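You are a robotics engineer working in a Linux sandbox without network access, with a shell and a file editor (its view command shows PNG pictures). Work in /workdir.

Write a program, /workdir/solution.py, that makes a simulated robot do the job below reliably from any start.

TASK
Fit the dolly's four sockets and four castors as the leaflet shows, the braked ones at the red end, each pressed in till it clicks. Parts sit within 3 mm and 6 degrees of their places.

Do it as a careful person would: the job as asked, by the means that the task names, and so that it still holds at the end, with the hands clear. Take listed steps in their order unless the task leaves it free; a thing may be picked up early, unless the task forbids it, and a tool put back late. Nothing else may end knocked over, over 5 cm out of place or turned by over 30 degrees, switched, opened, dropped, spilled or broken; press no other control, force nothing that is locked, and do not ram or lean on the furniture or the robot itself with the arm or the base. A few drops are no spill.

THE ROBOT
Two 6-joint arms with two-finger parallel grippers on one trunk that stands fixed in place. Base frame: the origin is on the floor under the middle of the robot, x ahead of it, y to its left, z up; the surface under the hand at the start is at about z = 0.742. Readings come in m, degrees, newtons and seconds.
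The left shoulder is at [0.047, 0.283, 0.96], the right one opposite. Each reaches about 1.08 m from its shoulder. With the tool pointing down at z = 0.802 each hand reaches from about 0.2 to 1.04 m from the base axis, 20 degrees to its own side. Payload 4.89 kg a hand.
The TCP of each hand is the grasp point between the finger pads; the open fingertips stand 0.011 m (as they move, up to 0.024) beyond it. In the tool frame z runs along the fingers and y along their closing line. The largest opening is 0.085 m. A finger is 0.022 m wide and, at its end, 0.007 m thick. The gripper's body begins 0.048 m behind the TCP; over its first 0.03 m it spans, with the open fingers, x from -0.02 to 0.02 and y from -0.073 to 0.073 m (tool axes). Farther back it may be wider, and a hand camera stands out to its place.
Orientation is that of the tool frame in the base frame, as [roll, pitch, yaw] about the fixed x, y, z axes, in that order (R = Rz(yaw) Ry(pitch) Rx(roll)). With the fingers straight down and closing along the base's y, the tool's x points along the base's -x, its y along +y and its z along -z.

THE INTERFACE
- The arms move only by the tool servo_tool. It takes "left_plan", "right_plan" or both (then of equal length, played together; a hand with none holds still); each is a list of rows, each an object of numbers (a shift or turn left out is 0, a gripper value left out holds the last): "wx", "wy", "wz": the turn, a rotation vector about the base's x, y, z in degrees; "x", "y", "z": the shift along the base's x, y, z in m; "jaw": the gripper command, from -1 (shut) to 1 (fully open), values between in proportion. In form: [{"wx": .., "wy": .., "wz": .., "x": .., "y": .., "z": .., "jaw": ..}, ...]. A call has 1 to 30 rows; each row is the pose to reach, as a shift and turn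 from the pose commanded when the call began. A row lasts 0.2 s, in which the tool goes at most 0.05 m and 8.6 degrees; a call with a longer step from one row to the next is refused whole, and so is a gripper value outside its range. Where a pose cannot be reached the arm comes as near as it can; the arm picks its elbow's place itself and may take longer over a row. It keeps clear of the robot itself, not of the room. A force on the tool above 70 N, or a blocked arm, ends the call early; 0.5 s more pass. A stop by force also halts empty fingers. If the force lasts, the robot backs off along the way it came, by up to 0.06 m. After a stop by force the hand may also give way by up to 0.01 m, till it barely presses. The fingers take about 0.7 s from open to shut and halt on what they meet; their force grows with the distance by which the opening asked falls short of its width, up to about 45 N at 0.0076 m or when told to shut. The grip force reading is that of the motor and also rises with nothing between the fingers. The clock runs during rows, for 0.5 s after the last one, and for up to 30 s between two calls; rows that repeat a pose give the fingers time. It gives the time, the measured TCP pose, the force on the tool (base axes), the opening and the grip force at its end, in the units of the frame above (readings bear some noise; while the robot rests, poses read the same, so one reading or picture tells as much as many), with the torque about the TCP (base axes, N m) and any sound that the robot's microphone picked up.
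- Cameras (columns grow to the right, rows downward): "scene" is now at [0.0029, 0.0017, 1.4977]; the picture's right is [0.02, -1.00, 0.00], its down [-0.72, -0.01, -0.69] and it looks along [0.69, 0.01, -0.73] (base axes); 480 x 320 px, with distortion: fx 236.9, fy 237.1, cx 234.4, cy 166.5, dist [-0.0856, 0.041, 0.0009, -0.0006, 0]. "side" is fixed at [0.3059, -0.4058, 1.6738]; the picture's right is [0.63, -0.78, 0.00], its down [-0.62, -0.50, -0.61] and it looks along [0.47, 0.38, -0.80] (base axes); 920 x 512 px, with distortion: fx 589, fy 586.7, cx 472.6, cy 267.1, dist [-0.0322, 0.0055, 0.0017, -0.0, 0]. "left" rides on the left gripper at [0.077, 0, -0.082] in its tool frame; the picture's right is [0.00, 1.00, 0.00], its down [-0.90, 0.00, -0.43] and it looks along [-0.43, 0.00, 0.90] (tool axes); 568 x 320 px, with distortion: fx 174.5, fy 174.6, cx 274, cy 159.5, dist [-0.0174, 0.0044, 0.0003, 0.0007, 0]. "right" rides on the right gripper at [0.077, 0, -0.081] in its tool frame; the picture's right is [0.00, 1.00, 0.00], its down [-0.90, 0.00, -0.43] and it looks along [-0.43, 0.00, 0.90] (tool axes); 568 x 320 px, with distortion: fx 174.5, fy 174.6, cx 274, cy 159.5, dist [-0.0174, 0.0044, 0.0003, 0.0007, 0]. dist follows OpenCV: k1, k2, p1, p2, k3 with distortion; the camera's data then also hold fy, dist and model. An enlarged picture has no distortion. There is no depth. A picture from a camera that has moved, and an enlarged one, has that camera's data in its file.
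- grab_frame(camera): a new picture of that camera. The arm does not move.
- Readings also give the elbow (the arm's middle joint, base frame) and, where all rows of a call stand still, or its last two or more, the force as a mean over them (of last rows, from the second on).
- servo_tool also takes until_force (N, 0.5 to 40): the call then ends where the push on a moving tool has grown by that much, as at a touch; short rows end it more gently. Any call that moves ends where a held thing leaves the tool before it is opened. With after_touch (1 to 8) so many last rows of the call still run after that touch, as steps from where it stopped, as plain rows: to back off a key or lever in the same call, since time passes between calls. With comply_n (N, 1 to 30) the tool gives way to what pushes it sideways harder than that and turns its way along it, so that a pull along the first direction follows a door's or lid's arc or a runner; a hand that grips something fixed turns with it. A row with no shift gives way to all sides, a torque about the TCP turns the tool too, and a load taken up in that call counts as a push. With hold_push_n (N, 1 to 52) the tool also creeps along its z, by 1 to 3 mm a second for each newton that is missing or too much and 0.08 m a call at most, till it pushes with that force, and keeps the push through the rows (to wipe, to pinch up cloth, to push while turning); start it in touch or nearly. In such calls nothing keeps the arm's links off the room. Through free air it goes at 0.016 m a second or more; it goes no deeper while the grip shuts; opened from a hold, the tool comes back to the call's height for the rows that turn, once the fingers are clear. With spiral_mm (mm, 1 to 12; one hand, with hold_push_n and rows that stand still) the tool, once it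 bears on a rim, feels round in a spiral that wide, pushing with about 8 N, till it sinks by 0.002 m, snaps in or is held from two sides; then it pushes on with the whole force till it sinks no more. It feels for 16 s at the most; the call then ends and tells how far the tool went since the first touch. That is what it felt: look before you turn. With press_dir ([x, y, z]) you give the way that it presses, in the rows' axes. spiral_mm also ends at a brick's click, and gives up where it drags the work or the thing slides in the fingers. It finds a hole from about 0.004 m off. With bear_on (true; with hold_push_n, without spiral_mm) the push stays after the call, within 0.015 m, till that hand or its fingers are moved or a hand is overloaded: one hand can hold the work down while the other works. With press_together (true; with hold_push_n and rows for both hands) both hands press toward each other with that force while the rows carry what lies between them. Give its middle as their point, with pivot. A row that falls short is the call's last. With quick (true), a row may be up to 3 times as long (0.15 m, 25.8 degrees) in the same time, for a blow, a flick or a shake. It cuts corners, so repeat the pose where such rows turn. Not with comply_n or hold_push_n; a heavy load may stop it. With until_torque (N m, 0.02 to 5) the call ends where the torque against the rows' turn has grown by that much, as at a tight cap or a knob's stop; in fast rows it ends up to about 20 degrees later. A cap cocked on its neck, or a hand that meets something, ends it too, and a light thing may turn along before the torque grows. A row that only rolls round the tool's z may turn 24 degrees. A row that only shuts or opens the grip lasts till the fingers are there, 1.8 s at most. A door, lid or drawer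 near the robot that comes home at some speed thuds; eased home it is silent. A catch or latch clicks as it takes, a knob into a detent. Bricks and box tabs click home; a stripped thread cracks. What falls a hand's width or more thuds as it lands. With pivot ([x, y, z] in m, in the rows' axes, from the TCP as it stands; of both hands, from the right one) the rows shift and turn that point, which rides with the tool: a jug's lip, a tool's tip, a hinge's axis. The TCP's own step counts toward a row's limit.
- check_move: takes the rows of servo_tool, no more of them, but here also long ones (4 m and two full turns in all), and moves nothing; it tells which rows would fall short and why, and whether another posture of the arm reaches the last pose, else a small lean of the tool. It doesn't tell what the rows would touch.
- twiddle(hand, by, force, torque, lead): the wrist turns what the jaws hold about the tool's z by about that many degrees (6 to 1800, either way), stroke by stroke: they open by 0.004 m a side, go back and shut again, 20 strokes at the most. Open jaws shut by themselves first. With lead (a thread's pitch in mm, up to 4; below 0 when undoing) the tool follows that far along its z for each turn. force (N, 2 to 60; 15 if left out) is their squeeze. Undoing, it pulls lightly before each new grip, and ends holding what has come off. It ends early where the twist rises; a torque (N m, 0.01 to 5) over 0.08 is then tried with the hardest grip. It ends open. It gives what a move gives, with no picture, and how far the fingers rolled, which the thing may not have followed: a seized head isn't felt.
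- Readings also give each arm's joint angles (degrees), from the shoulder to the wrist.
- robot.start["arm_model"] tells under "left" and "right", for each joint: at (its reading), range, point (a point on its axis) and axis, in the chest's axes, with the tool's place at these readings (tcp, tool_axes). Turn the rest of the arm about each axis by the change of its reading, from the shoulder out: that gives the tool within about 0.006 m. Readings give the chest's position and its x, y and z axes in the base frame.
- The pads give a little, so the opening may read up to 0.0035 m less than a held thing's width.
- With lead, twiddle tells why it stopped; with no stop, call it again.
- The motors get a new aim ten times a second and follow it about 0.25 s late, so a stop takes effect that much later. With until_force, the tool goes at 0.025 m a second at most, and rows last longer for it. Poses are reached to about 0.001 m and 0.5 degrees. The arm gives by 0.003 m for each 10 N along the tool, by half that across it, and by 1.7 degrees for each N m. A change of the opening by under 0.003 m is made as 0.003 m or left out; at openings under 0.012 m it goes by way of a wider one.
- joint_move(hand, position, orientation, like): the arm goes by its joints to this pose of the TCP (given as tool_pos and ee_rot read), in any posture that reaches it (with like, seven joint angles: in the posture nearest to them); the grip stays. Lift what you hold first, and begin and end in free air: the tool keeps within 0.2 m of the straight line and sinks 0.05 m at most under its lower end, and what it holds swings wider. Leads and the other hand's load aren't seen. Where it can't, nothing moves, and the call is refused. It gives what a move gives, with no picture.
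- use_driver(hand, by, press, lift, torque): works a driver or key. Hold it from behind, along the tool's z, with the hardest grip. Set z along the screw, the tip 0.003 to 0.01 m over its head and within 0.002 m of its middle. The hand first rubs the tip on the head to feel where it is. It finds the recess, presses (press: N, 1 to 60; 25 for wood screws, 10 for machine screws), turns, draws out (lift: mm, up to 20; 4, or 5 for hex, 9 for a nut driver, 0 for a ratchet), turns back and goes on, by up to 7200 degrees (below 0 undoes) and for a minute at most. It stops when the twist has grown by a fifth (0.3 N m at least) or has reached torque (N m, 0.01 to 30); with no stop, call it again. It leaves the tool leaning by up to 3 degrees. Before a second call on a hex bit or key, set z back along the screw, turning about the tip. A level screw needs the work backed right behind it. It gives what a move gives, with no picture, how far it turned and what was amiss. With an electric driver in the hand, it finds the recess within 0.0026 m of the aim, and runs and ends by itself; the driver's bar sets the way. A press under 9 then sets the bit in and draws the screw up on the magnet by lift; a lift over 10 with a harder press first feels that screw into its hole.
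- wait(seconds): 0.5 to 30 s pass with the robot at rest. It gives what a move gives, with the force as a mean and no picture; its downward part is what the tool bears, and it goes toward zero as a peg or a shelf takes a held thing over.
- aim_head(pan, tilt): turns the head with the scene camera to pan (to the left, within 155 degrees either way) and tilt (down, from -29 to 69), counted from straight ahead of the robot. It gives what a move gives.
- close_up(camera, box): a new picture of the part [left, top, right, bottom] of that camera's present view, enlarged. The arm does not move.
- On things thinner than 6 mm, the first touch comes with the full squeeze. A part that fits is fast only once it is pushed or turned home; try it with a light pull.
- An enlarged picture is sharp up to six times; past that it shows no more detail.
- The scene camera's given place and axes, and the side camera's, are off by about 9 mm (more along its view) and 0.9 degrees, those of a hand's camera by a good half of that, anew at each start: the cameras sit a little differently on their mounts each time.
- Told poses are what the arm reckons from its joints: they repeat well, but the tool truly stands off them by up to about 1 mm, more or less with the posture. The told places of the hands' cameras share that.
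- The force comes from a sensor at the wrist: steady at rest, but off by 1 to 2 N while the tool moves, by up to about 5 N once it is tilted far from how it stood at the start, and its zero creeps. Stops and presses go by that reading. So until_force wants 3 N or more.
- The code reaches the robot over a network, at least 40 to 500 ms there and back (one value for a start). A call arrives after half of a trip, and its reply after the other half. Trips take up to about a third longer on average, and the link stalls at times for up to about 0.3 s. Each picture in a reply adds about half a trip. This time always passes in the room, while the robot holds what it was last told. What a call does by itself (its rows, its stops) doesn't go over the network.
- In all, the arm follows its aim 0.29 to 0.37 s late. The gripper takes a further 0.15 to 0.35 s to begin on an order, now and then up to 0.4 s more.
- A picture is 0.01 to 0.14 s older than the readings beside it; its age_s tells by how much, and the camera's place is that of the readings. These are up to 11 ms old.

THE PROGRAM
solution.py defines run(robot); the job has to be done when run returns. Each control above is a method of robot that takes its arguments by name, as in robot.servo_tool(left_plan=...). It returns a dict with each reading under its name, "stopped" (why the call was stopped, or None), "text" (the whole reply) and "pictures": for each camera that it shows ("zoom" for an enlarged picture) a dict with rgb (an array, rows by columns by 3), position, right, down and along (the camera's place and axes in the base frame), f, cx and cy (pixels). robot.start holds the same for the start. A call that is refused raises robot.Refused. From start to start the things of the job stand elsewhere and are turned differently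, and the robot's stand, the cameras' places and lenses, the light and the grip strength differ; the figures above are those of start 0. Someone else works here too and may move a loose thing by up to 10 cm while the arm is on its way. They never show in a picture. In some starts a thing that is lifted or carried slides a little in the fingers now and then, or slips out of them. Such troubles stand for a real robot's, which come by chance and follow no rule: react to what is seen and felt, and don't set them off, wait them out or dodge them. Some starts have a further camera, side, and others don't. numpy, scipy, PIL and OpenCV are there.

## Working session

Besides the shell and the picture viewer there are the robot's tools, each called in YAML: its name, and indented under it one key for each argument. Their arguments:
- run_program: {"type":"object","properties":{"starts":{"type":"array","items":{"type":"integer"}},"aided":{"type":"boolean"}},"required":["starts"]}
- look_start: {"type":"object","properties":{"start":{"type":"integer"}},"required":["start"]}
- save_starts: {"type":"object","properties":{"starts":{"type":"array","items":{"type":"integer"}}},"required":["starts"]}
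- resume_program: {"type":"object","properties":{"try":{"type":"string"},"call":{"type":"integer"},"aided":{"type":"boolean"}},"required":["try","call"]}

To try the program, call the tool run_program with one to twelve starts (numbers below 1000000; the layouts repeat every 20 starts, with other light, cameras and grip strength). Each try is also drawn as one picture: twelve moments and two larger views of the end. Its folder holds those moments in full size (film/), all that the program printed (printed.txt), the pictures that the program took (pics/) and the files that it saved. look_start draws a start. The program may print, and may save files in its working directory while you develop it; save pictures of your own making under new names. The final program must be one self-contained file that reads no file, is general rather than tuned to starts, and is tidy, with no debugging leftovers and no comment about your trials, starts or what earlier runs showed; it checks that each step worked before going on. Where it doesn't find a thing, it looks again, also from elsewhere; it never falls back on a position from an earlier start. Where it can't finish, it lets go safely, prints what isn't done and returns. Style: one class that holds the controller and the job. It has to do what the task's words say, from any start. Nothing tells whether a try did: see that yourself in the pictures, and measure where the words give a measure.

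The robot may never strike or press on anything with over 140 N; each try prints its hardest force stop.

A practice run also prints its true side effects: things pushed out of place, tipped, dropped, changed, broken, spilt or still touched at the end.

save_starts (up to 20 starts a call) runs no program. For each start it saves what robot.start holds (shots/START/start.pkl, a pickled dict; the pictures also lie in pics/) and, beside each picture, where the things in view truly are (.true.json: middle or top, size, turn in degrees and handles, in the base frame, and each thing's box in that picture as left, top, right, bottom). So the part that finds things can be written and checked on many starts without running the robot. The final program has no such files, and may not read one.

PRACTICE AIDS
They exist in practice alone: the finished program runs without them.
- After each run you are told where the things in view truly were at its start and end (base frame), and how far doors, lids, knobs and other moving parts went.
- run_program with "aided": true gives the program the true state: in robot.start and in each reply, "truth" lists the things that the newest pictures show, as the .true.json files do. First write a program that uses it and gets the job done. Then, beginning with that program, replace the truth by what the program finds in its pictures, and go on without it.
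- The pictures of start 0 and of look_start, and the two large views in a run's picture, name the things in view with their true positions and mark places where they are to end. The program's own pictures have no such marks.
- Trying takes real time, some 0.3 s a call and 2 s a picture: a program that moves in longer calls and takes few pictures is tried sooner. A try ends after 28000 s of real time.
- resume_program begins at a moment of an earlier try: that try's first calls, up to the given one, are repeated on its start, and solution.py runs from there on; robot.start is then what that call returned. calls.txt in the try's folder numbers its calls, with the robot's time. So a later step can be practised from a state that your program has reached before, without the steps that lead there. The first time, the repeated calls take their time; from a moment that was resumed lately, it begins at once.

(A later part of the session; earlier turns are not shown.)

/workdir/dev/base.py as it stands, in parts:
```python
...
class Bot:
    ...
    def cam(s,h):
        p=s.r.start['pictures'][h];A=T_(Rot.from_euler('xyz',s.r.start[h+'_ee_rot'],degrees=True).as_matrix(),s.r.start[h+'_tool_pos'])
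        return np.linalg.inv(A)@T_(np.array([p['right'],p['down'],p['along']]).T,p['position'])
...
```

View /workdir/tmp/a.png

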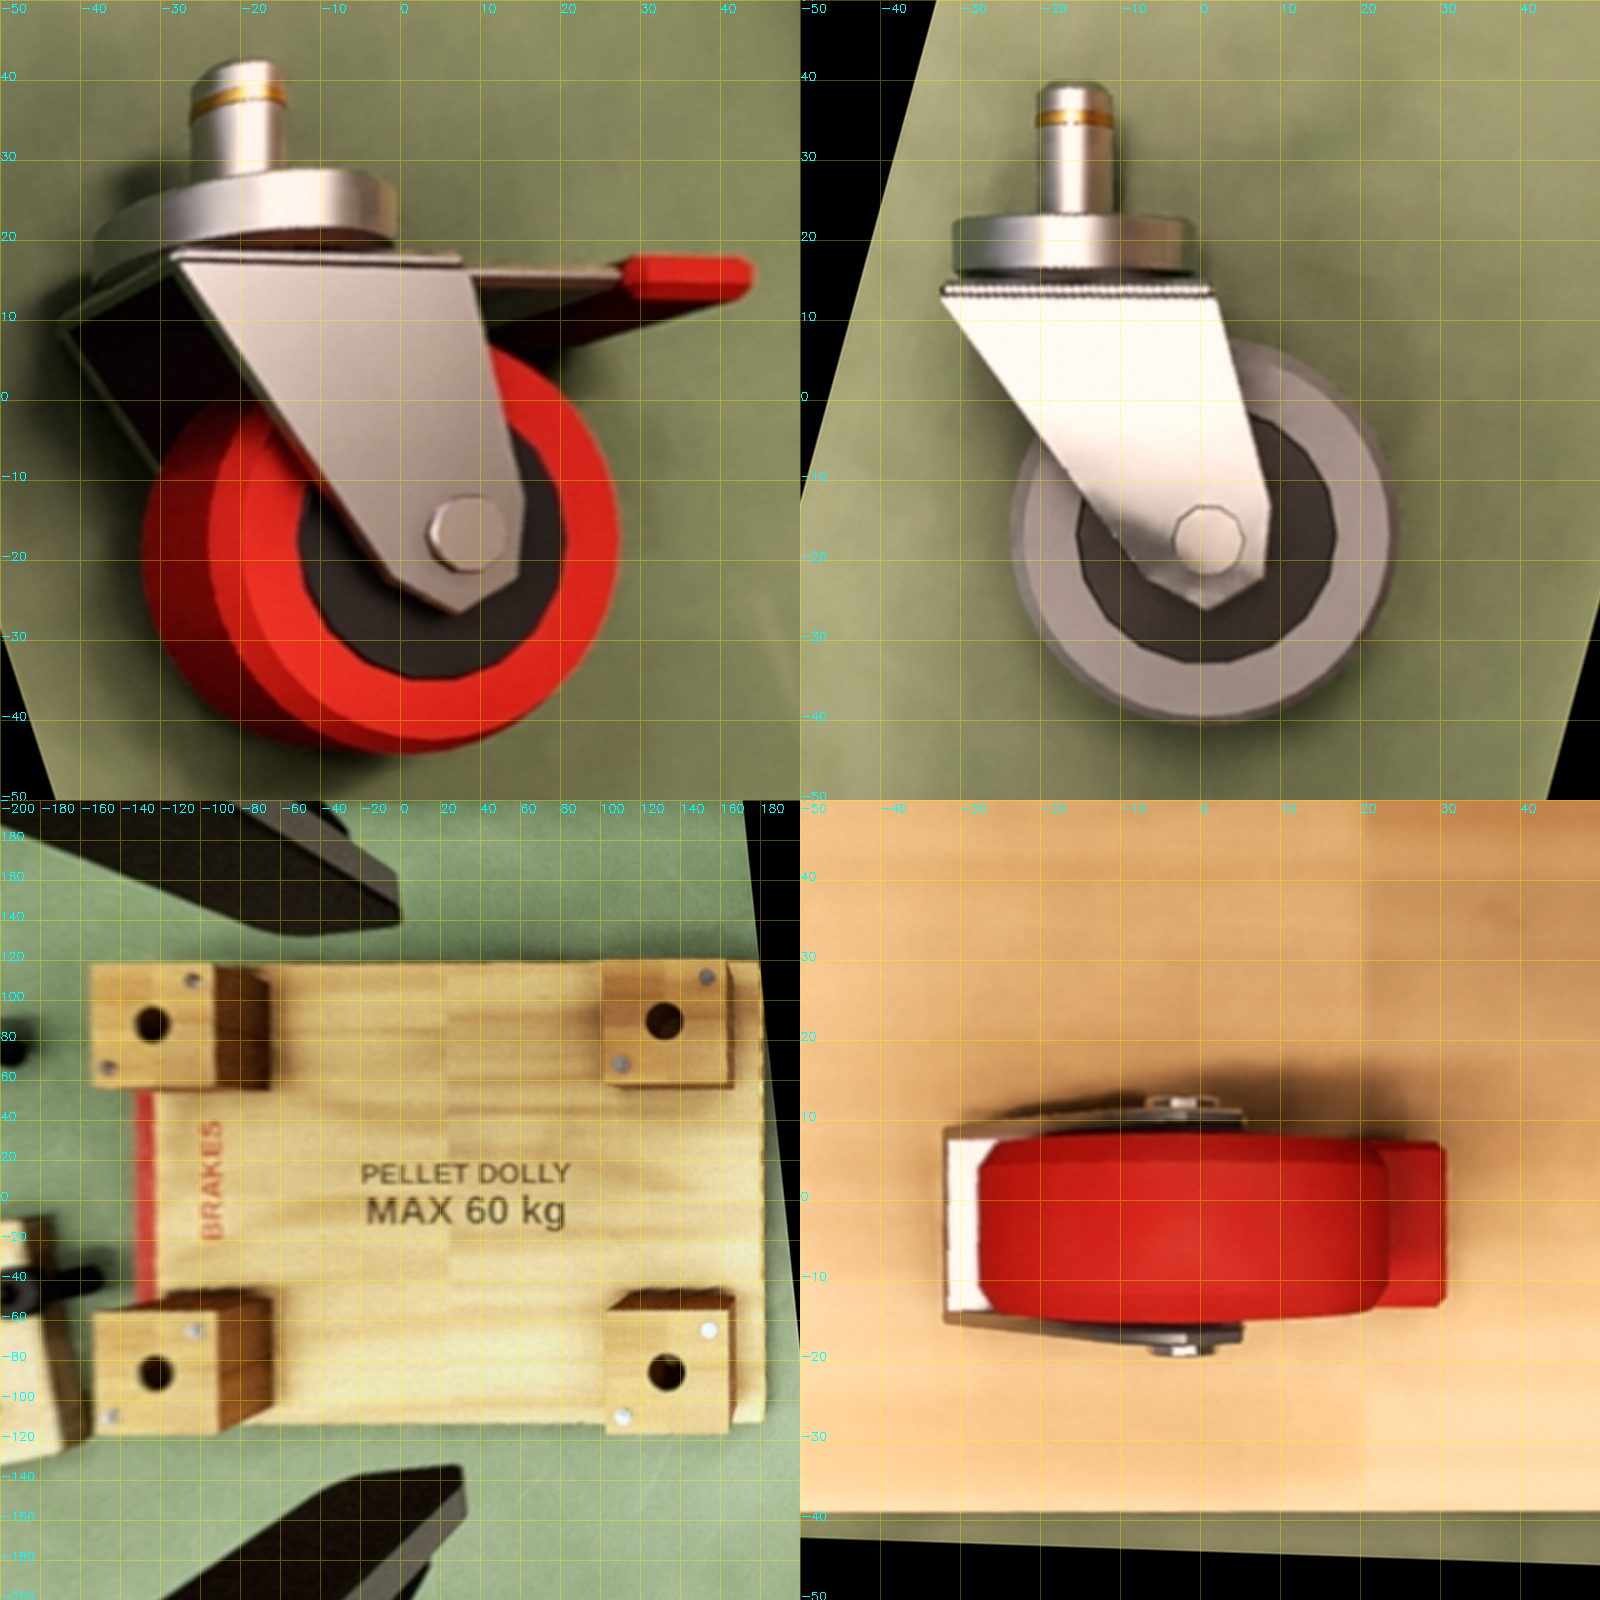

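```bash
cd /workdir; cat > dev/p10_geom.py <<'E'
    # ------------------------------------------------------------------ geometry

    @staticmethod
    def turn(vector):
        """Rotation matrices of rotation vectors (radians)."""
        vector = np.asarray(vector, float)
        return Rotation.from_rotvec(vector.reshape(-1, 3)).as_matrix().reshape(vector.shape + (3,))

    @classmethod
    def about(cls, axis, degrees):
        """Rotation matrices about the axis with that number."""
        return cls.turn(np.radians(degrees)[..., None] * np.eye(3)[axis])

    @staticmethod
    def pose(rot=np.eye(3), pos=(0, 0, 0)):
        rot, pos = np.asarray(rot, float), np.asarray(pos, float)
        out = np.zeros(np.broadcast_shapes(rot.shape[:-2], pos.shape[:-1]) + (4, 4))
        out[..., :3, :3], out[..., :3, 3], out[..., 3, 3] = rot, pos, 1
        return out

    @staticmethod
    def carry(pose, points):
        """Points (n, 3) of a frame, seen from outside it; poses may be stacked."""
        return np.asarray(points) @ np.swapaxes(pose[..., :3, :3], -1, -2) + pose[..., None, :3, 3]

    @staticmethod
    def unit(vectors):
        return vectors / np.maximum(np.linalg.norm(vectors, axis=-1, keepdims=True), 1e-12)

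    @staticmethod
    def angle(a, b):
        """Degrees between unit vectors."""
        return np.degrees(np.arccos(np.clip(np.sum(a * b, -1), -1, 1)))

    @staticmethod
    def moved(pose, shift):
        out = pose.copy()
        out[..., :3, 3] += shift
        return out

    # ------------------------------------------------------------------ shapes, drawn in millimetres

    @classmethod
    def loft(cls, paint, rings, flat=False):
        """A convex solid through rings of corners. Of a flat one, a mere mark, only the last ring shows."""
        rings = np.asarray(rings, float) / 1000
        onward = np.roll(rings, -1, 1)
        middle = rings.mean((0, 1))
        caps = np.cross(rings[[0, -1], 1] - rings[[0, -1], 0], rings[[0, -1], 2] - rings[[0, -1], 1])
        sides = np.cross(onward[1:] - rings[:-1], rings[1:] - onward[:-1])
        faces = cls.unit(np.concatenate([caps[:1, None] + 0 * rings[:1], sides, caps[1:, None] + 0 * rings[:1]]))
        anchors = np.concatenate([rings[:1], rings])
        faces *= np.sign(np.sum(faces * (anchors - middle), -1, keepdims=True))
        planes = np.concatenate([faces, -np.sum(faces * anchors, -1, keepdims=True)], -1)
        edges = np.stack([rings, onward, faces[:-1], faces[1:]], 2)
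        if not flat:
            sides = faces[1:-1]
            edges = np.concatenate([edges, np.stack([rings[:-1], rings[1:], sides, np.roll(sides, 1, 1)], 2)])
        return {"paint": paint, "corners": rings.reshape(-1, 3),
                "planes": np.concatenate([planes[[0, -1], 0], planes[1:-1].reshape(-1, 4)]),
                "edges": (edges[-1] if flat else edges).reshape(-1, 4, 3)}

    @classmethod
    def lathe(cls, paint, profile, at=(0, 0, 0), axis=2, sides=24, flat=False):
        """A round solid from (radius, height) pairs."""
        phi = 2 * np.pi * np.arange(sides) / sides
        rings = [np.stack([r * np.cos(phi), r * np.sin(phi), h + 0 * phi], 1) for r, h in profile]
        return cls.loft(paint, np.roll(rings, axis + 1, -1) + at, flat)

    @classmethod
    def prism(cls, paint, outline, y0, y1):
        """An outline in x and z, drawn out along y."""
        return cls.loft(paint, [[(x, y, z) for x, z in outline] for y in (y0, y1)])

    @classmethod
    def block(cls, paint, xs, ys, zs):
        return cls.prism(paint, [(xs[0], zs[0]), (xs[1], zs[0]), (xs[1], zs[1]), (xs[0], zs[1])], *ys)

    @classmethod
    def shape(cls, solids, spacing):
        """Solids joined into a rigid thing, with points strewn along its edges."""
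        a, b, face1, face2 = np.concatenate([s["edges"] for s in solids]).transpose(1, 0, 2)
        length = np.linalg.norm(b - a, axis=1)
        count = np.ceil(length / spacing + 0.0137).astype(int)
        edge = np.repeat(np.arange(len(a)), count)
        share = (np.arange(len(edge)) - np.repeat(np.cumsum(count) - count, count) + 0.5) / count[edge]
        corners = np.concatenate([s["corners"] for s in solids])
        return {"solids": solids, "corners": corners, "middle": (corners.min(0) + corners.max(0)) / 2,
                "planes": np.concatenate([s["planes"] for s in solids]).astype(np.float32),
                "starts": np.cumsum([0] + [len(s["planes"]) for s in solids[:-1]]),
                "points": a[edge] + share[:, None] * (b - a)[edge], "along": cls.unit(b - a)[edge],
                "faces": np.stack([face1, face2])[:, edge], "length": (length / count)[edge],
                "crease": cls.angle(face1, face2)[edge] > 25}

    @staticmethod
    def pierce(shape, a, b, margin=0.0):
        """For segments from a to b: the share at which each enters each solid, 2 where it misses."""
        normals, offsets = shape["planes"][:, :3].T, shape["planes"][:, 3] + np.float32(margin)
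        first = np.asarray(a, np.float32) @ normals + offsets
        rise = np.asarray(b, np.float32) @ normals + offsets - first
        rise[np.abs(rise) < 1e-9] = 1e-9
        share = -first / rise
        enter = np.maximum.reduceat(np.where(rise < 0, share, 0), shape["starts"], 1).clip(0)
        leave = np.minimum.reduceat(np.where(rise > 0, share, 1), shape["starts"], 1).clip(None, 1)
        return np.where(enter < leave, enter, 2)

E
cat > dev/models_fit.py <<'E'
import numpy as np
P0=dict(
 castor=dict(stem=17.,rs=5.,ch=1.2,rsw=16.,hsw=7.,z0=8.5,z1=10.5,x0=-16.5,x1=17.5,ax=17.,az=40.,rw=25.,ww=11.,cr=2.,cw=3.,rh=16.5,yi=12.,yo=14.,ra=4.3,ya=16.,
   f1x=7.5,f1z=-4.4,f2x=7.,f2z=4.5,f3x=0.,f3z=8.5,f4x=-7.8,f4z=4.5,pz0=10.,pz1=12.,py=10.,cx0=40.,cx1=56.,cz0=8.5,cz1=14.,cy=11.,ring=13.),
 socket=dict(rf=14.,hf=8.,rb=9.,hb=24.,cf=0.8,cb=1.,rt=5.8,ru=5.8),
 board=dict(hx=130.,hy=87.5,b=31.,rh=9.3,t=14.,bx=170.,by=125.,strip=10.,bolt=21.,rbolt=4.5,hbolt=1.5),
 cholder=dict(x=85.,y=95.,h=24.,hx=45.,hy=52.,r=5.5),
 sholder=dict(x=65.,h=15.,p=35.,r=4.5,top=28.))
def castor(D,p,braked):
    g=type('g',(),p);at=(g.ax,0,g.az)
    fork=[(g.x0,g.z1),(g.x1,g.z1)]+[(g.ax+x,g.az+z) for x,z in((g.f1x,g.f1z),(g.f2x,g.f2z),(g.f3x,g.f3z),(g.f4x,g.f4z))]
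    S=[D.lathe('red' if braked else 'grey',[(g.rw-g.cr,-g.ww),(g.rw,g.cw-g.ww),(g.rw,g.ww-g.cw),(g.rw-g.cr,g.ww)],at,1,32),
       D.lathe('hub',[(g.rh,0),(g.rh,g.ww+.3)],at,1,16,True),D.lathe('hub',[(g.rh,0),(g.rh,-g.ww-.3)],at,1,16,True),
       D.lathe('steel',[(g.rs-g.ch,-g.stem),(g.rs,g.ch-g.stem),(g.rs,0)],sides=16),
       D.lathe('steel',[(g.rsw,0),(g.rsw,g.hsw)]),
       D.block('steel',(g.x0,g.x1),(-g.yo,g.yo),(g.z0,g.z1)),
       D.prism('steel',fork,g.yi,g.yo),D.prism('steel',fork,-g.yo,-g.yi),
       D.lathe('steel',[(g.ra,-g.ya),(g.ra,g.ya)],at,1,12)]
    if braked: S+=[D.block('steel',(g.x1,g.cx0),(-g.py,g.py),(g.pz0,g.pz1)),D.block('red',(g.cx0,g.cx1),(-g.cy,g.cy),(g.cz0,g.cz1))]
    return D.shape(S,0.002)
def socket(D,p):
    g=type('g',(),p)
    return D.shape([D.lathe('black',[(g.rf-g.cf,0),(g.rf,g.cf),(g.rf,g.hf-g.cf),(g.rf-g.cf,g.hf)],sides=32),
      D.lathe('black',[(g.rb-g.cb,-g.hb),(g.rb,g.cb-g.hb),(g.rb,0)],sides=32),
      D.lathe('black',[(g.rt,1),(g.rt,g.hf+.01)],flat=True),D.lathe('black',[(g.ru,-1),(g.ru,-g.hb-.01)],flat=True)],0.0015)
def board(D,p):
    g=type('g',(),p)
    S=[D.block('wood',(g.strip-g.bx,g.bx),(-g.by,g.by),(0,g.t)),D.block('red',(-g.bx,g.strip-g.bx),(-g.by,g.by),(0,g.t))]
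    for x in(-g.hx,g.hx):
        for y in(-g.hy,g.hy):
            S+=[D.block('wood',(x-g.b,x+g.b),(y-g.b,y+g.b),(g.t,42)),D.lathe('bore',[(g.rh,20),(g.rh,42.01)],(x,y,0),sides=48,flat=True)]
            S+=[D.lathe('steel',[(g.rbolt,40),(g.rbolt,42+g.hbolt)],(x+s*g.bolt,y+s*g.bolt,0),sides=12,flat=True) for s in(-1,1)]
    return D.shape(S,0.006)
def cholder(D,p):
    g=type('g',(),p)
    return D.shape([D.block('wood',(-g.x,g.x),(-g.y,g.y),(0,g.h))]+[D.lathe('bore',[(g.r,5),(g.r,g.h+.01)],(x,y,0),flat=True) for x in(-g.hx,g.hx) for y in(-g.hy,g.hy)],0.006)
def sholder(D,p):
    g=type('g',(),p)
    return D.shape([D.block('wood',(-g.x,g.x),(-g.x,g.x),(0,g.h))]+[D.lathe('wood',[(g.r,g.h),(g.r,g.top)],(x,y,0),sides=12) for x in(-g.p,g.p) for y in(-g.p,g.p)],0.005)
E
cat > dev/p20_fit.py <<'E'
    # ------------------------------------------------------------------ fitting shapes to edges in pictures

    def camera_pose(self, view):
        return view["told"] @ self.mount[view["camera"]]

    def project(self, view, points):
        """Pixels and depths of points in the base frame."""
        camera = self.camera_pose(view)
        local = (points - camera[:3, 3]) @ camera[:3, :3]
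        depth = np.maximum(local[..., 2:], 1e-3)
        return local[..., :2] / depth * view["f"] + view["centre"], depth[..., 0]

    def outline(self, shape, pose, view, screens):
        """The edge points of a shape that a picture must show: numbers, places, pixels, normals in the picture."""
        eye = self.camera_pose(view)[:3, 3]
        own_eye = (eye - pose[:3, 3]) @ pose[:3, :3]
        facing = np.sum(shape["faces"] * self.unit(own_eye - shape["points"]), -1)
        rim = (facing[0] > 0) != (facing[1] > 0)
        index = np.flatnonzero(rim | (shape["crease"] & (facing.min(0) > 0.1)))
        points = self.carry(pose, shape["points"][index])
        pixels, depth = self.project(view, points)
        keep = np.all((pixels > 4) & (pixels < view["size"] - 5), 1) & (depth > 0.02)
        for other, at in [(shape, pose)] + view["screens"] + list(screens):
            if keep.any():
                inverse = np.linalg.inv(at)
                hits = self.pierce(other, self.carry(inverse, points[keep]), self.carry(inverse, [eye]), 2e-4)
                keep[keep] = hits.min(1) > 1
        index, points, pixels, depth = index[keep], points[keep], pixels[keep], depth[keep]
        step = self.project(view, points + 1e-4 * shape["along"][index] @ pose[:3, :3].T)[0] - pixels
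        shown = np.linalg.norm(step, axis=1) * depth / view["f"] / 1e-4
        weight = shape["length"][index] * np.minimum(shown, 1) * np.where(rim[index], 1, 0.4)
        return index, points, pixels, self.unit(step) @ [[0, 1], [-1, 0]], depth, weight

    @staticmethod
    def nearest_edges(view, pixels, normals, reach):
        """Offset along each normal to the likeliest edge within reach (pixels), and how clear that edge is."""
        span = int(reach) + 3
        steps = np.arange(-span, span + 1, dtype=np.float32)
        lines = pixels[:, None] + steps[:, None] * normals[:, None]
        aside = 1.5 * normals[:, None] @ [[0, 1], [-1, 0]]
        profile = sum(cv2.remap(view["image"], (lines + side * aside).astype(np.float32), None, cv2.INTER_LINEAR,
                                borderMode=cv2.BORDER_REPLICATE) for side in (-1, 0, 1)) / 3
        slope = np.linalg.norm(profile[:, 2:] - profile[:, :-2], axis=2)
        before, here, after = slope[:, :-2], slope[:, 1:-1], slope[:, 2:]
        contrast = here / (profile[:, 2:-2].mean(2) + 40)
        clear = contrast ** 2 / (contrast ** 2 + 0.12 ** 2) * ((here >= before) & (here > after))
        best = np.argmax(clear * contrast ** 0.25 * np.exp(-(steps[2:-2] / reach) ** 2), 1)
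        before, here, after, clear = (a[np.arange(len(best)), best] for a in (before, here, after, clear))
        return steps[2:-2][best] + np.clip(0.5 * (before - after) / np.minimum(before - 2 * here + after, -1e-6), -1, 1), clear

    def fit(self, shape, pose, views, spread, reaches=(4, 3, 2, 1.2, 0.8, 0.6), screens=(), axes=np.eye(3), calibrate=False):
        """Pulls a shape onto the edges in the views. Gives its pose and the share of its outline that is borne out.

        spread is how far it may shift (m) and turn (degrees) along the axes; reaches (mm) is how far edges are
        sought in each round. Each view may shift a little as the arm errs; with calibrate the camera's seat is
        found as well."""
        views = [dict(view) for view in views]
        prior = np.concatenate([spread[:3], np.radians(spread[3:]), self.MOUNT_SPREAD * (1 if calibrate else 1e-4),
                                np.full(3 * len(views), self.ARM_ERROR if len(views) > 1 else 1e-6)]) ** -2.0
        total = np.zeros(len(prior))
        borne = 0
        for reach in reaches:
            middle = self.carry(pose, [shape["middle"]])[0]
            rows, misses, sigmas, weights, expected = [], [], [], [], 1e-9
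            for number, view in enumerate(views):
                _, points, pixels, normals, depth, weight = self.outline(shape, pose, view, screens)
                if len(points) < 5:
                    continue
                camera = self.camera_pose(view)
                pitch = depth / view["f"]
                offset, clear = self.nearest_edges(view, pixels, normals, max(reach / 1000 / pitch.mean(), 2))
                own = np.c_[normals, -np.sum(normals * (pixels - view["centre"]), 1) / view["f"]]
                push = own @ camera[:3, :3].T
                row = np.zeros((len(points), len(prior)))
                row[:, :3], row[:, 3:6] = push @ axes, np.cross(points - middle, push) @ axes
                row[:, 6:9], row[:, 9:12] = -own, -np.cross((points - camera[:3, 3]) @ camera[:3, :3], own)
                row[:, 12 + 3 * number:15 + 3 * number] = -push
                rows.append(row)
                misses.append(offset * pitch)
                sigmas.append(np.hypot(0.6 * pitch, 2e-4))
                weights.append(weight * clear)
                expected += weight.sum()
            if not rows:
                return pose, 0.0
            rows, misses, sigmas, weights = map(np.concatenate, (rows, misses, sigmas, weights))
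            step = np.zeros(len(prior))
            for tight in (0.5, 0.3, 0.2, 0.2):
                scale = np.maximum(sigmas, tight * reach / 1000)
                trust = weights / 0.004 / (scale ** 2 + (misses - rows @ step) ** 2)
                step = np.linalg.solve(rows.T @ (rows * trust[:, None]) + np.diag(prior),
                                       rows.T @ (trust * misses) - prior * total)
            total += step
            borne = np.sum(weights * np.exp(-((misses - rows @ step) / (2 * sigmas)) ** 2)) / expected
            spin = self.turn(axes @ step[3:6])
            pose = self.pose(spin, middle + axes @ step[:3] - spin @ middle) @ pose
            for number, view in enumerate(views):
                view["told"] = self.moved(view["told"], step[12 + 3 * number:15 + 3 * number])
            if calibrate:
                name = views[0]["camera"]
                self.mount[name] = self.mount[name] @ self.pose(self.turn(step[9:12]), step[6:9])
        self.fitted_views = views
        return pose, borne

    def view_of(self, camera, picture):
        """A picture made ready for fitting."""
        axes = np.array([picture["right"], picture["down"], picture["along"]], float).T
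        rgb = np.asarray(picture["rgb"], np.float32)
        return {"camera": camera, "told": self.pose(Rotation.from_matrix(axes).as_matrix(), picture["position"]),
                "f": picture["f"], "centre": np.array([picture["cx"], picture["cy"]]) + self.PIXEL_ORIGIN,
                "size": np.array(rgb.shape[1::-1]), "image": cv2.GaussianBlur(rgb, (0, 0), 0.7), "screens": []}

E
cat > dev/off.py <<'E'
import numpy as np, cv2, pickle, glob, sys, time
from scipy.spatial.transform import Rotation
np.set_printoptions(precision=4,suppress=True,linewidth=170)
def mk(files,extra=''):
    src='class D:\n    MOUNT_SPREAD=np.array([.004,.004,.006,.012,.012,.012]);ARM_ERROR=4e-4;PIXEL_ORIGIN=0.\n'+extra+''.join(open('/workdir/dev/'+f).read() for f in files)
    g=dict(globals());exec(src,g);d=g['D']();d.mount={k:np.eye(4) for k in('left','right','scene','side')};return d
def draw(d,items,view,screens=(),k=2):
    im=cv2.resize(np.clip(view['image'],0,255).astype('u1'),None,fx=k,fy=k,interpolation=cv2.INTER_CUBIC)
    for shape,pose in items:
        o=d.outline(shape,pose,view,screens)
        for p in o[2]: cv2.circle(im,tuple(int(round(16*((v+.5)*k-.5))) for v in p),14 if k>1 else 10,(0,255,255),-1,cv2.LINE_AA,4)
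    return im
def sheet(ims,out,cols):
    H=max(i.shape[0] for i in ims);W=max(i.shape[1] for i in ims)
    M=np.zeros((H*((len(ims)+cols-1)//cols),W*cols,3),'u1')
    for k,i in enumerate(ims): M[k//cols*H:k//cols*H+i.shape[0],k%cols*W:k%cols*W+i.shape[1]]=i
    cv2.imwrite(out,M[...,::-1])
E
cat > tmp/t.py <<'E'
import sys;sys.path.insert(0,'dev')
from off import *
import models_fit as M
d=mk(['p10_geom.py','p20_fit.py'])
L=pickle.load(open('runs/005_start0/log.pkl','rb'))
V=[d.view_of(l['cam'],l) for l in L]
B=M.board(d,M.P0['board']);T0=d.pose(d.about(2,-96),[.782,.033,.742])
ims=[]
for h,idx in(('right',range(15,21)),('left',range(32,39))):
    t=time.time();T,s=d.fit(B,T0,[V[i] for i in idx],[.01,.01,.003,.01,.01,3],reaches=(8,6,5,4,3,2,1.2,.8,.6),calibrate=True)
    print(h,T[:3,3],s,d.mount[h][:3,3],np.degrees(Rotation.from_matrix(d.mount[h][:3,:3]).as_rotvec()),time.time()-t)
    print([(a['told'][:3,3]-V[i]['told'][:3,3])*1000 for a,i in zip(d.fitted_views,idx)])
    ims+=[draw(d,[(B,T)],v,k=1) for v in d.fitted_views[1::2]]
C=M.castor(d,M.P0['castor'],True);Cp=M.castor(d,M.P0['castor'],False)
for sh,idx,R,c in((C,range(0,4),d.about(2,-88),[.741,-.232,.789]),(C,range(4,7),d.about(2,72)@d.about(0,90),[.903,-.429,.756]),(Cp,range(11,15),d.about(2,15)@d.about(0,90),[.583,-.219,.757])):
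    t=time.time();T,s=d.fit(sh,d.pose(R,c-R@sh['middle']),[V[i] for i in idx],[.01,.01,.01,10,10,10]);print(d.carry(T,[sh['middle']]),s,time.time()-t)
    ims+=[draw(d,[(sh,T)],v,k=1) for v in d.fitted_views[:2]]
sheet(ims,'tmp/a.png',3)
E
python3 tmp/t.py
```

```text
right [0.7832 0.0365 0.7426] 0.4660503497799642 [ 0.0023 -0.0016  0.0024] [-1.1383 -0.2668  0.1372] 0.10654306411743164
[array([ 0.6355, -0.7276, -0.5112]), array([ 0.4847, -0.5363,  0.117 ]), array([-0.5425,  0.9706, -0.6757]), array([-0.3398, -0.5552, -0.6388]), array([-0.686 , -0.216 ,  1.1417]), array([0.4461, 1.0589, 0.5565])]
left [0.7826 0.0332 0.7419] 0.4012597391724251 [0.0015 0.0031 0.0025] [-0.1105 -0.4831 -0.396 ] 0.14739274978637695
[array([ 0.8871,  0.8865, -0.1388]), array([-1.2934,  0.5811, -0.6252]), array([ 1.3982, -0.2389,  0.5315]), array([-0.628 , -0.3768, -0.1641]), array([ 0.1583, -0.8772,  0.277 ]), array([-1.0832, -1.0739, -0.2619]), array([0.56  , 1.0989, 0.3834])]
[[ 0.7415 -0.2307  0.7897]] 0.5483282689505303 0.07210969924926758
[[ 0.9042 -0.4289  0.7567]] 0.5764730373130772 0.060515403747558594
[[ 0.583  -0.2193  0.7574]] 0.6169087559732895 0.06971073150634766
```

View /workdir/tmp/a.png

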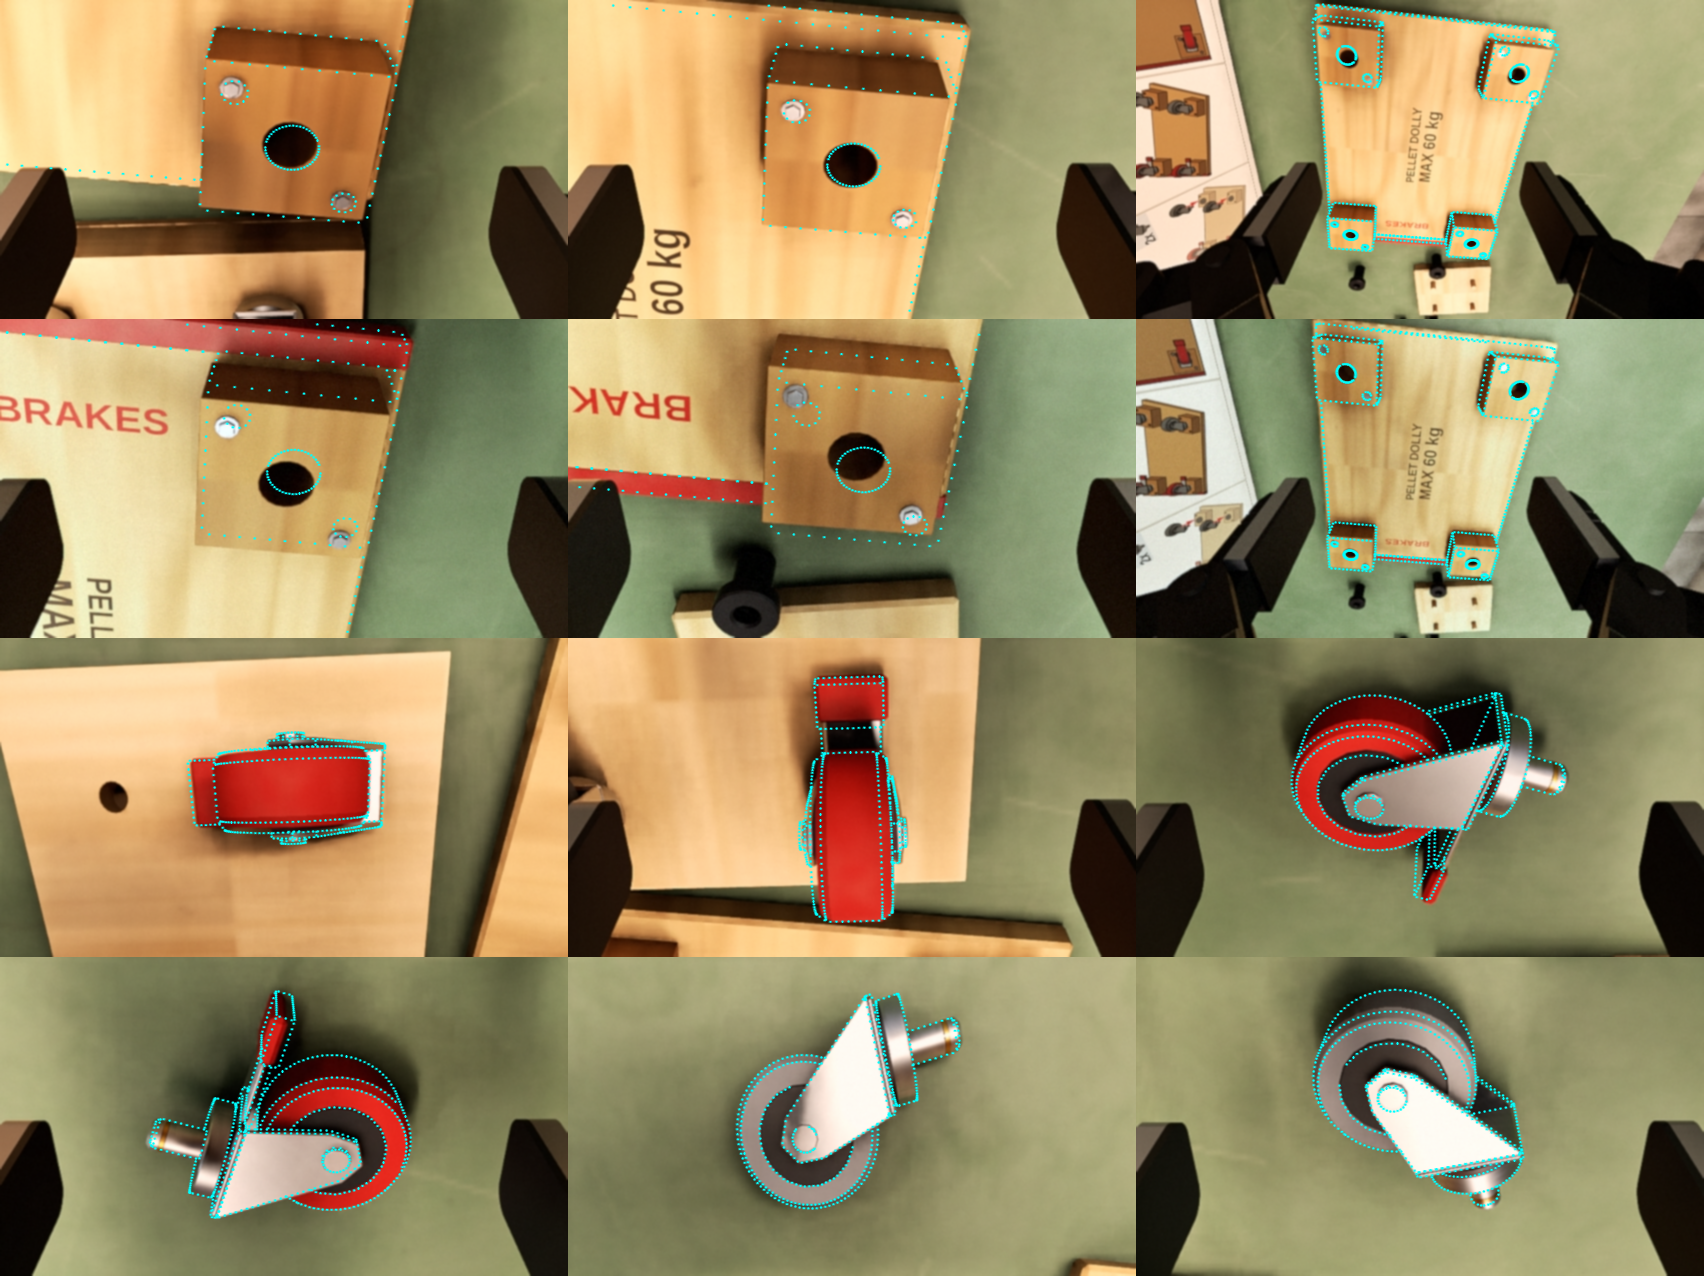

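```bash
cd /workdir; python3 - <<'E'
s=open('dev/p20_fit.py').read()
s=s.replace('''    def fit(self,''','''    @staticmethod
    def best_shift(view, pixels, normals, weight, reach):
        """The shift within reach (pixels) that lays an outline best on like-directed edges."""
        step = max(reach / 12, 1.0)
        image = view["image"]
        gx, gy = (cv2.Sobel(image, cv2.CV_32F, *order) / (4 * image.mean(2, keepdims=True) + 160) for order in ((1, 0), (0, 1)))
        xx, yy, xy = (gx * gx).sum(2), (gy * gy).sum(2), (gx * gy).sum(2)
        field = cv2.GaussianBlur(np.dstack([xx - yy, 2 * xy]) / (xx + yy + 0.2 ** 2)[..., None], (0, 0), 0.7 * step)
        grid = np.arange(-reach, reach + 1e-6, step)
        shifts = np.stack(np.meshgrid(grid, grid), -1).reshape(-1, 2)
        seen = cv2.remap(field, (shifts[:, None] + pixels).astype(np.float32), None, cv2.INTER_LINEAR)
        wanted = np.c_[normals[:, 0] ** 2 - normals[:, 1] ** 2, 2 * normals[:, 0] * normals[:, 1]] * weight[:, None]
        return shifts[np.argmax(np.einsum("spk,pk->s", seen, wanted))]

    def fit(self,''')
s=s.replace("axes=np.eye(3), calibrate=False):","axes=np.eye(3), search=0,\n            calibrate=False):")
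s=s.replace("        for reach in reaches:\n","        for done, reach in enumerate(reaches):\n")
s=s.replace('''                offset, clear = self.nearest_edges(view, pixels, normals, max(reach / 1000 / pitch.mean(), 2))
''','''                shift = np.zeros(2)
                if search and done < 2:
                    shift = self.best_shift(view, pixels, normals, weight, search / 1000 / pitch.mean() / (1 + done))
                offset, clear = self.nearest_edges(view, pixels + shift, normals, max(reach / 1000 / pitch.mean(), 2))
                offset = offset + normals @ shift
''')
s=s.replace("for tight in (0.5, 0.3, 0.2, 0.2):","for tight in ((4, 1, 0.5, 0.3) if search and done < 2 else (0.5, 0.3, 0.2, 0.2)):")
open('dev/p20_fit.py','w').write(s)
E
cat > dev/shapefit.py <<'E'
from off import *
def shapefit(d,build,p,cases,spread,fixed=(),rounds=4,reach=(1.5,1.,.8,.6),cal=False):
    """cases: list of [pose, views, buildargs, screens]"""
    names=[k for k in p if k not in fixed];p=dict(p)
    for it in range(rounds):
        rows=[];ms=[];ws=[];sc=[]
        H=np.eye(len(names))/(1.5e-3)**2;g=np.zeros(len(names))
        cache={}
        for c in cases:
            if c[2] not in cache:
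                sh=build(d,p,*c[2]);cache[c[2]]=(sh,[(build(d,dict(p,**{k:p[k]+1e-5}),*c[2])['points']-sh['points'])/1e-8 for k in names])
            sh,dP=cache[c[2]]
            c[0],s=d.fit(sh,c[0],c[1],spread,reaches=(2,1.2,.8,.6),screens=c[3],calibrate=cal);sc.append(s)
            T=c[0];A=[];Bm=[];m=[];w=[];nv=len(c[1])
            for j,v in enumerate(d.fitted_views):
                idx,pts,pix,nr,dep,wt=d.outline(sh,T,v,c[3]);cam=d.camera_pose(v);pitch=dep/v['f']
                if len(idx)<5: continue
                off,cl=d.nearest_edges(v,pix,nr,max(reach[min(it,len(reach)-1)]/1000/pitch.mean(),2))
                own=np.c_[nr,-np.sum(nr*(pix-v['centre']),1)/v['f']];push=own@cam[:3,:3].T
                A.append(np.stack([np.sum(push*(q[idx]@T[:3,:3].T),1) for q in dP],1))
                b=np.zeros((len(idx),12+3*nv));b[:,:3]=push;b[:,3:6]=np.cross(pts-T[:3,3],push);b[:,6:9]=-own;b[:,9:12]=-np.cross((pts-cam[:3,3])@cam[:3,:3],own);b[:,12+3*j:15+3*j]=-push
                Bm.append(b);m.append(off*pitch);w.append(wt*cl/.004/(np.hypot(.6*pitch,3e-4)**2+(off*pitch)**2))
            A,Bm,m,w=map(np.concatenate,(A,Bm,m,w))
            pr=np.r_[spread[:3],np.radians(spread[3:]),d.MOUNT_SPREAD*(1 if cal else 1e-4),[d.ARM_ERROR]*(3*nv)]**-2.
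            BB=np.linalg.inv(Bm.T@(Bm*w[:,None])+np.diag(pr));AB=A.T@(Bm*w[:,None])
            H+=A.T@(A*w[:,None])-AB@BB@AB.T;g+=A.T@(w*m)-AB@BB@(Bm.T@(w*m))
        st=np.linalg.solve(H,g)*1000*1.3
        for k,v in zip(names,st): p[k]+=v
    print('scores',np.round(sc,2));print({k:round(float(v),2) for k,v in p.items()})
    return p
E
cat > tmp/t.py <<'E'
import sys;sys.path.insert(0,'dev')
from shapefit import *
import models_fit as M
d=mk(['p10_geom.py','p20_fit.py'])
L=pickle.load(open('runs/005_start0/log.pkl','rb'))
V=[d.view_of(l['cam'],l) for l in L]
B=M.board(d,M.P0['board']);T0=d.pose(d.about(2,-96),[.782,.033,.742])
ims=[];cases=[]
for h,idx in(('right',range(15,21)),('left',range(32,39))):
    T,s=d.fit(B,T0,[V[i] for i in idx],[.01,.01,.003,.01,.01,3],reaches=(3,3,3,2,1.2,.8,.6),calibrate=True,search=16)
    cases.append([T,[V[i] for i in idx],(),()])
p=shapefit(d,M.board,M.P0['board'],cases,[.01,.01,.003,.01,.01,3],cal=True,rounds=10,reach=(3,3,2,2,1.5,1,.8),fixed=('bx','by','hbolt'))
B=M.board(d,p)
for c,h in zip(cases,('right','left')):
    T,s=d.fit(B,c[0],c[1],[.01,.01,.003,.01,.01,3],calibrate=True)
    print(h,T[:3,3],s,d.mount[h][:3,3],np.degrees(Rotation.from_matrix(d.mount[h][:3,:3]).as_rotvec()))
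    print(np.array([(a['told'][:3,3]-b['told'][:3,3])*1000 for a,b in zip(d.fitted_views,c[1])]).round(1).tolist())
    ims+=[draw(d,[(B,T)],v,k=1) for v in d.fitted_views[0::2]][:3]
pickle.dump(d.mount,open('tmp/mount0.pkl','wb'))
cases=[]
for br,idx,R,c in((1,range(0,4),d.about(2,-88),[.741,-.232,.789]),(1,range(4,7),d.about(2,72)@d.about(0,90),[.903,-.429,.756]),(0,range(11,15),d.about(2,15)@d.about(0,90),[.583,-.219,.757]),(0,range(7,11),d.about(2,-88),[.844,-.221,.789])):
    sh=M.castor(d,M.P0['castor'],br);T,s=d.fit(sh,d.pose(R,c-R@sh['middle']),[V[i] for i in idx],[.01,.01,.01,10,10,10]);cases.append([T,[V[i] for i in idx],(br,),()])
p=shapefit(d,M.castor,M.P0['castor'],cases,[.01,.01,.01,10,10,10],rounds=8,fixed=('ring',))
for c in cases: print(d.carry(c[0],[M.castor(d,p,*c[2])['middle']]))
cases=[[d.pose(np.eye(3),np.array(c)+[0,0,.008]),[V[i] for i in idx],(),()] for c,idx in(([.757,.428,.758],range(23,26)),([.818,.44,.758],range(26,29)))]
p=shapefit(d,M.socket,M.P0['socket'],cases,[.01,.01,.003,1,1,1],rounds=8);S=M.socket(d,p);print(cases[0][0][:3,3],cases[1][0][:3,3])
ims+=[draw(d,[(S,cases[1][0])],v,k=1) for v in d.fitted_views]
cases=[[d.pose(d.about(2,-88),[.794,-.254,.742]),V[21:23],(),()]]
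p=shapefit(d,M.cholder,M.P0['cholder'],cases,[.01,.01,.001,.01,.01,3],rounds=10,reach=(8,8,6,4,3,2,1),fixed=('h',));ims+=[draw(d,[(M.cholder(d,p),cases[0][0])],d.fitted_views[1],k=1)]
cases=[[d.pose(d.about(2,-86),[.725,.329,.742]),V[29:32],(),()]]
p=shapefit(d,M.sholder,M.P0['sholder'],cases,[.01,.01,.001,.01,.01,3],rounds=10,reach=(6,6,4,4,3,2,1));ims+=[draw(d,[(M.sholder(d,p),cases[0][0])],v,k=1) for v in d.fitted_views[:2]]
sheet(ims,'tmp/a.png',3)
E
python3 tmp/t.py
```

```text
scores [0.71 0.72]
{'hx': 125.77, 'hy': 85.49, 'b': 30.06, 'rh': 9.12, 't': 14.29, 'bx': 170.0, 'by': 125.0, 'strip': 10.61, 'bolt': 21.09, 'rbolt': 3.78, 'hbolt': 1.5}
right [0.783  0.0336 0.7409] 0.7434573148545021 [0.0004 0.0009 0.0043] [-0.2457  0.0289  0.2666]
[[0.4, -0.1, -0.4], [0.3, -0.1, -0.1], [0.0, 0.3, -0.3], [-0.2, 0.1, -0.2], [-0.5, -0.0, -0.0], [-0.0, -0.1, 1.0]]
left [0.7829 0.0329 0.7469] 0.772339392477823 [-0.0002  0.0059  0.0064] [-0.3551  0.0563  0.3519]
[[0.2, 0.3, -0.4], [0.4, 0.0, -0.8], [0.3, 0.1, -0.0], [-0.2, 0.6, -0.1], [-0.5, -0.1, -0.9], [-0.0, -1.0, 1.2], [-0.1, 0.1, 0.9]]
scores [0.72 0.71 0.74 0.69]
{'stem': 16.92, 'rs': 5.0, 'ch': -0.04, 'rsw': 16.08, 'hsw': 6.2, 'z0': 8.44, 'z1': 10.1, 'x0': -15.76, 'x1': 17.99, 'ax': 17.18, 'az': 39.72, 'rw': 25.07, 'ww': 10.07, 'cr': 1.95, 'cw': 3.05, 'rh': 16.53, 'yi': 12.4, 'yo': 14.02, 'ra': 4.01, 'ya': 15.59, 'f1x': 7.7, 'f1z': -4.49, 'f2x': 7.0, 'f2z': 4.59, 'f3x': -0.09, 'f3z': 8.64, 'f4x': -7.93, 'f4z': 4.61, 'pz0': 9.0, 'pz1': 9.25, 'py': 10.18, 'cx0': 40.57, 'cx1': 55.31, 'cz0': 7.07, 'cz1': 13.2, 'cy': 11.65, 'ring': 13.0}
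[[ 0.7414 -0.2309  0.7893]]
[[ 0.9046 -0.4295  0.7557]]
[[ 0.5835 -0.2199  0.7564]]
[[ 0.8452 -0.2202  0.7893]]
scores [0.9  0.89]
{'rf': 14.05, 'hf': 8.0, 'rb': 8.92, 'hb': 24.1, 'cf': 0.74, 'cb': 0.9, 'rt': 6.59, 'ru': 5.8}
[0.7575 0.4285 0.7715] [0.8184 0.4406 0.7715]
scores [0.84]
{'x': 85.81, 'y': 95.93, 'h': 24.0, 'hx': 45.6, 'hy': 52.43, 'r': 5.35}
scores [0.75]
{'x': 65.36, 'h': 10.79, 'p': 34.19, 'r': 4.3, 'top': 24.77}
```

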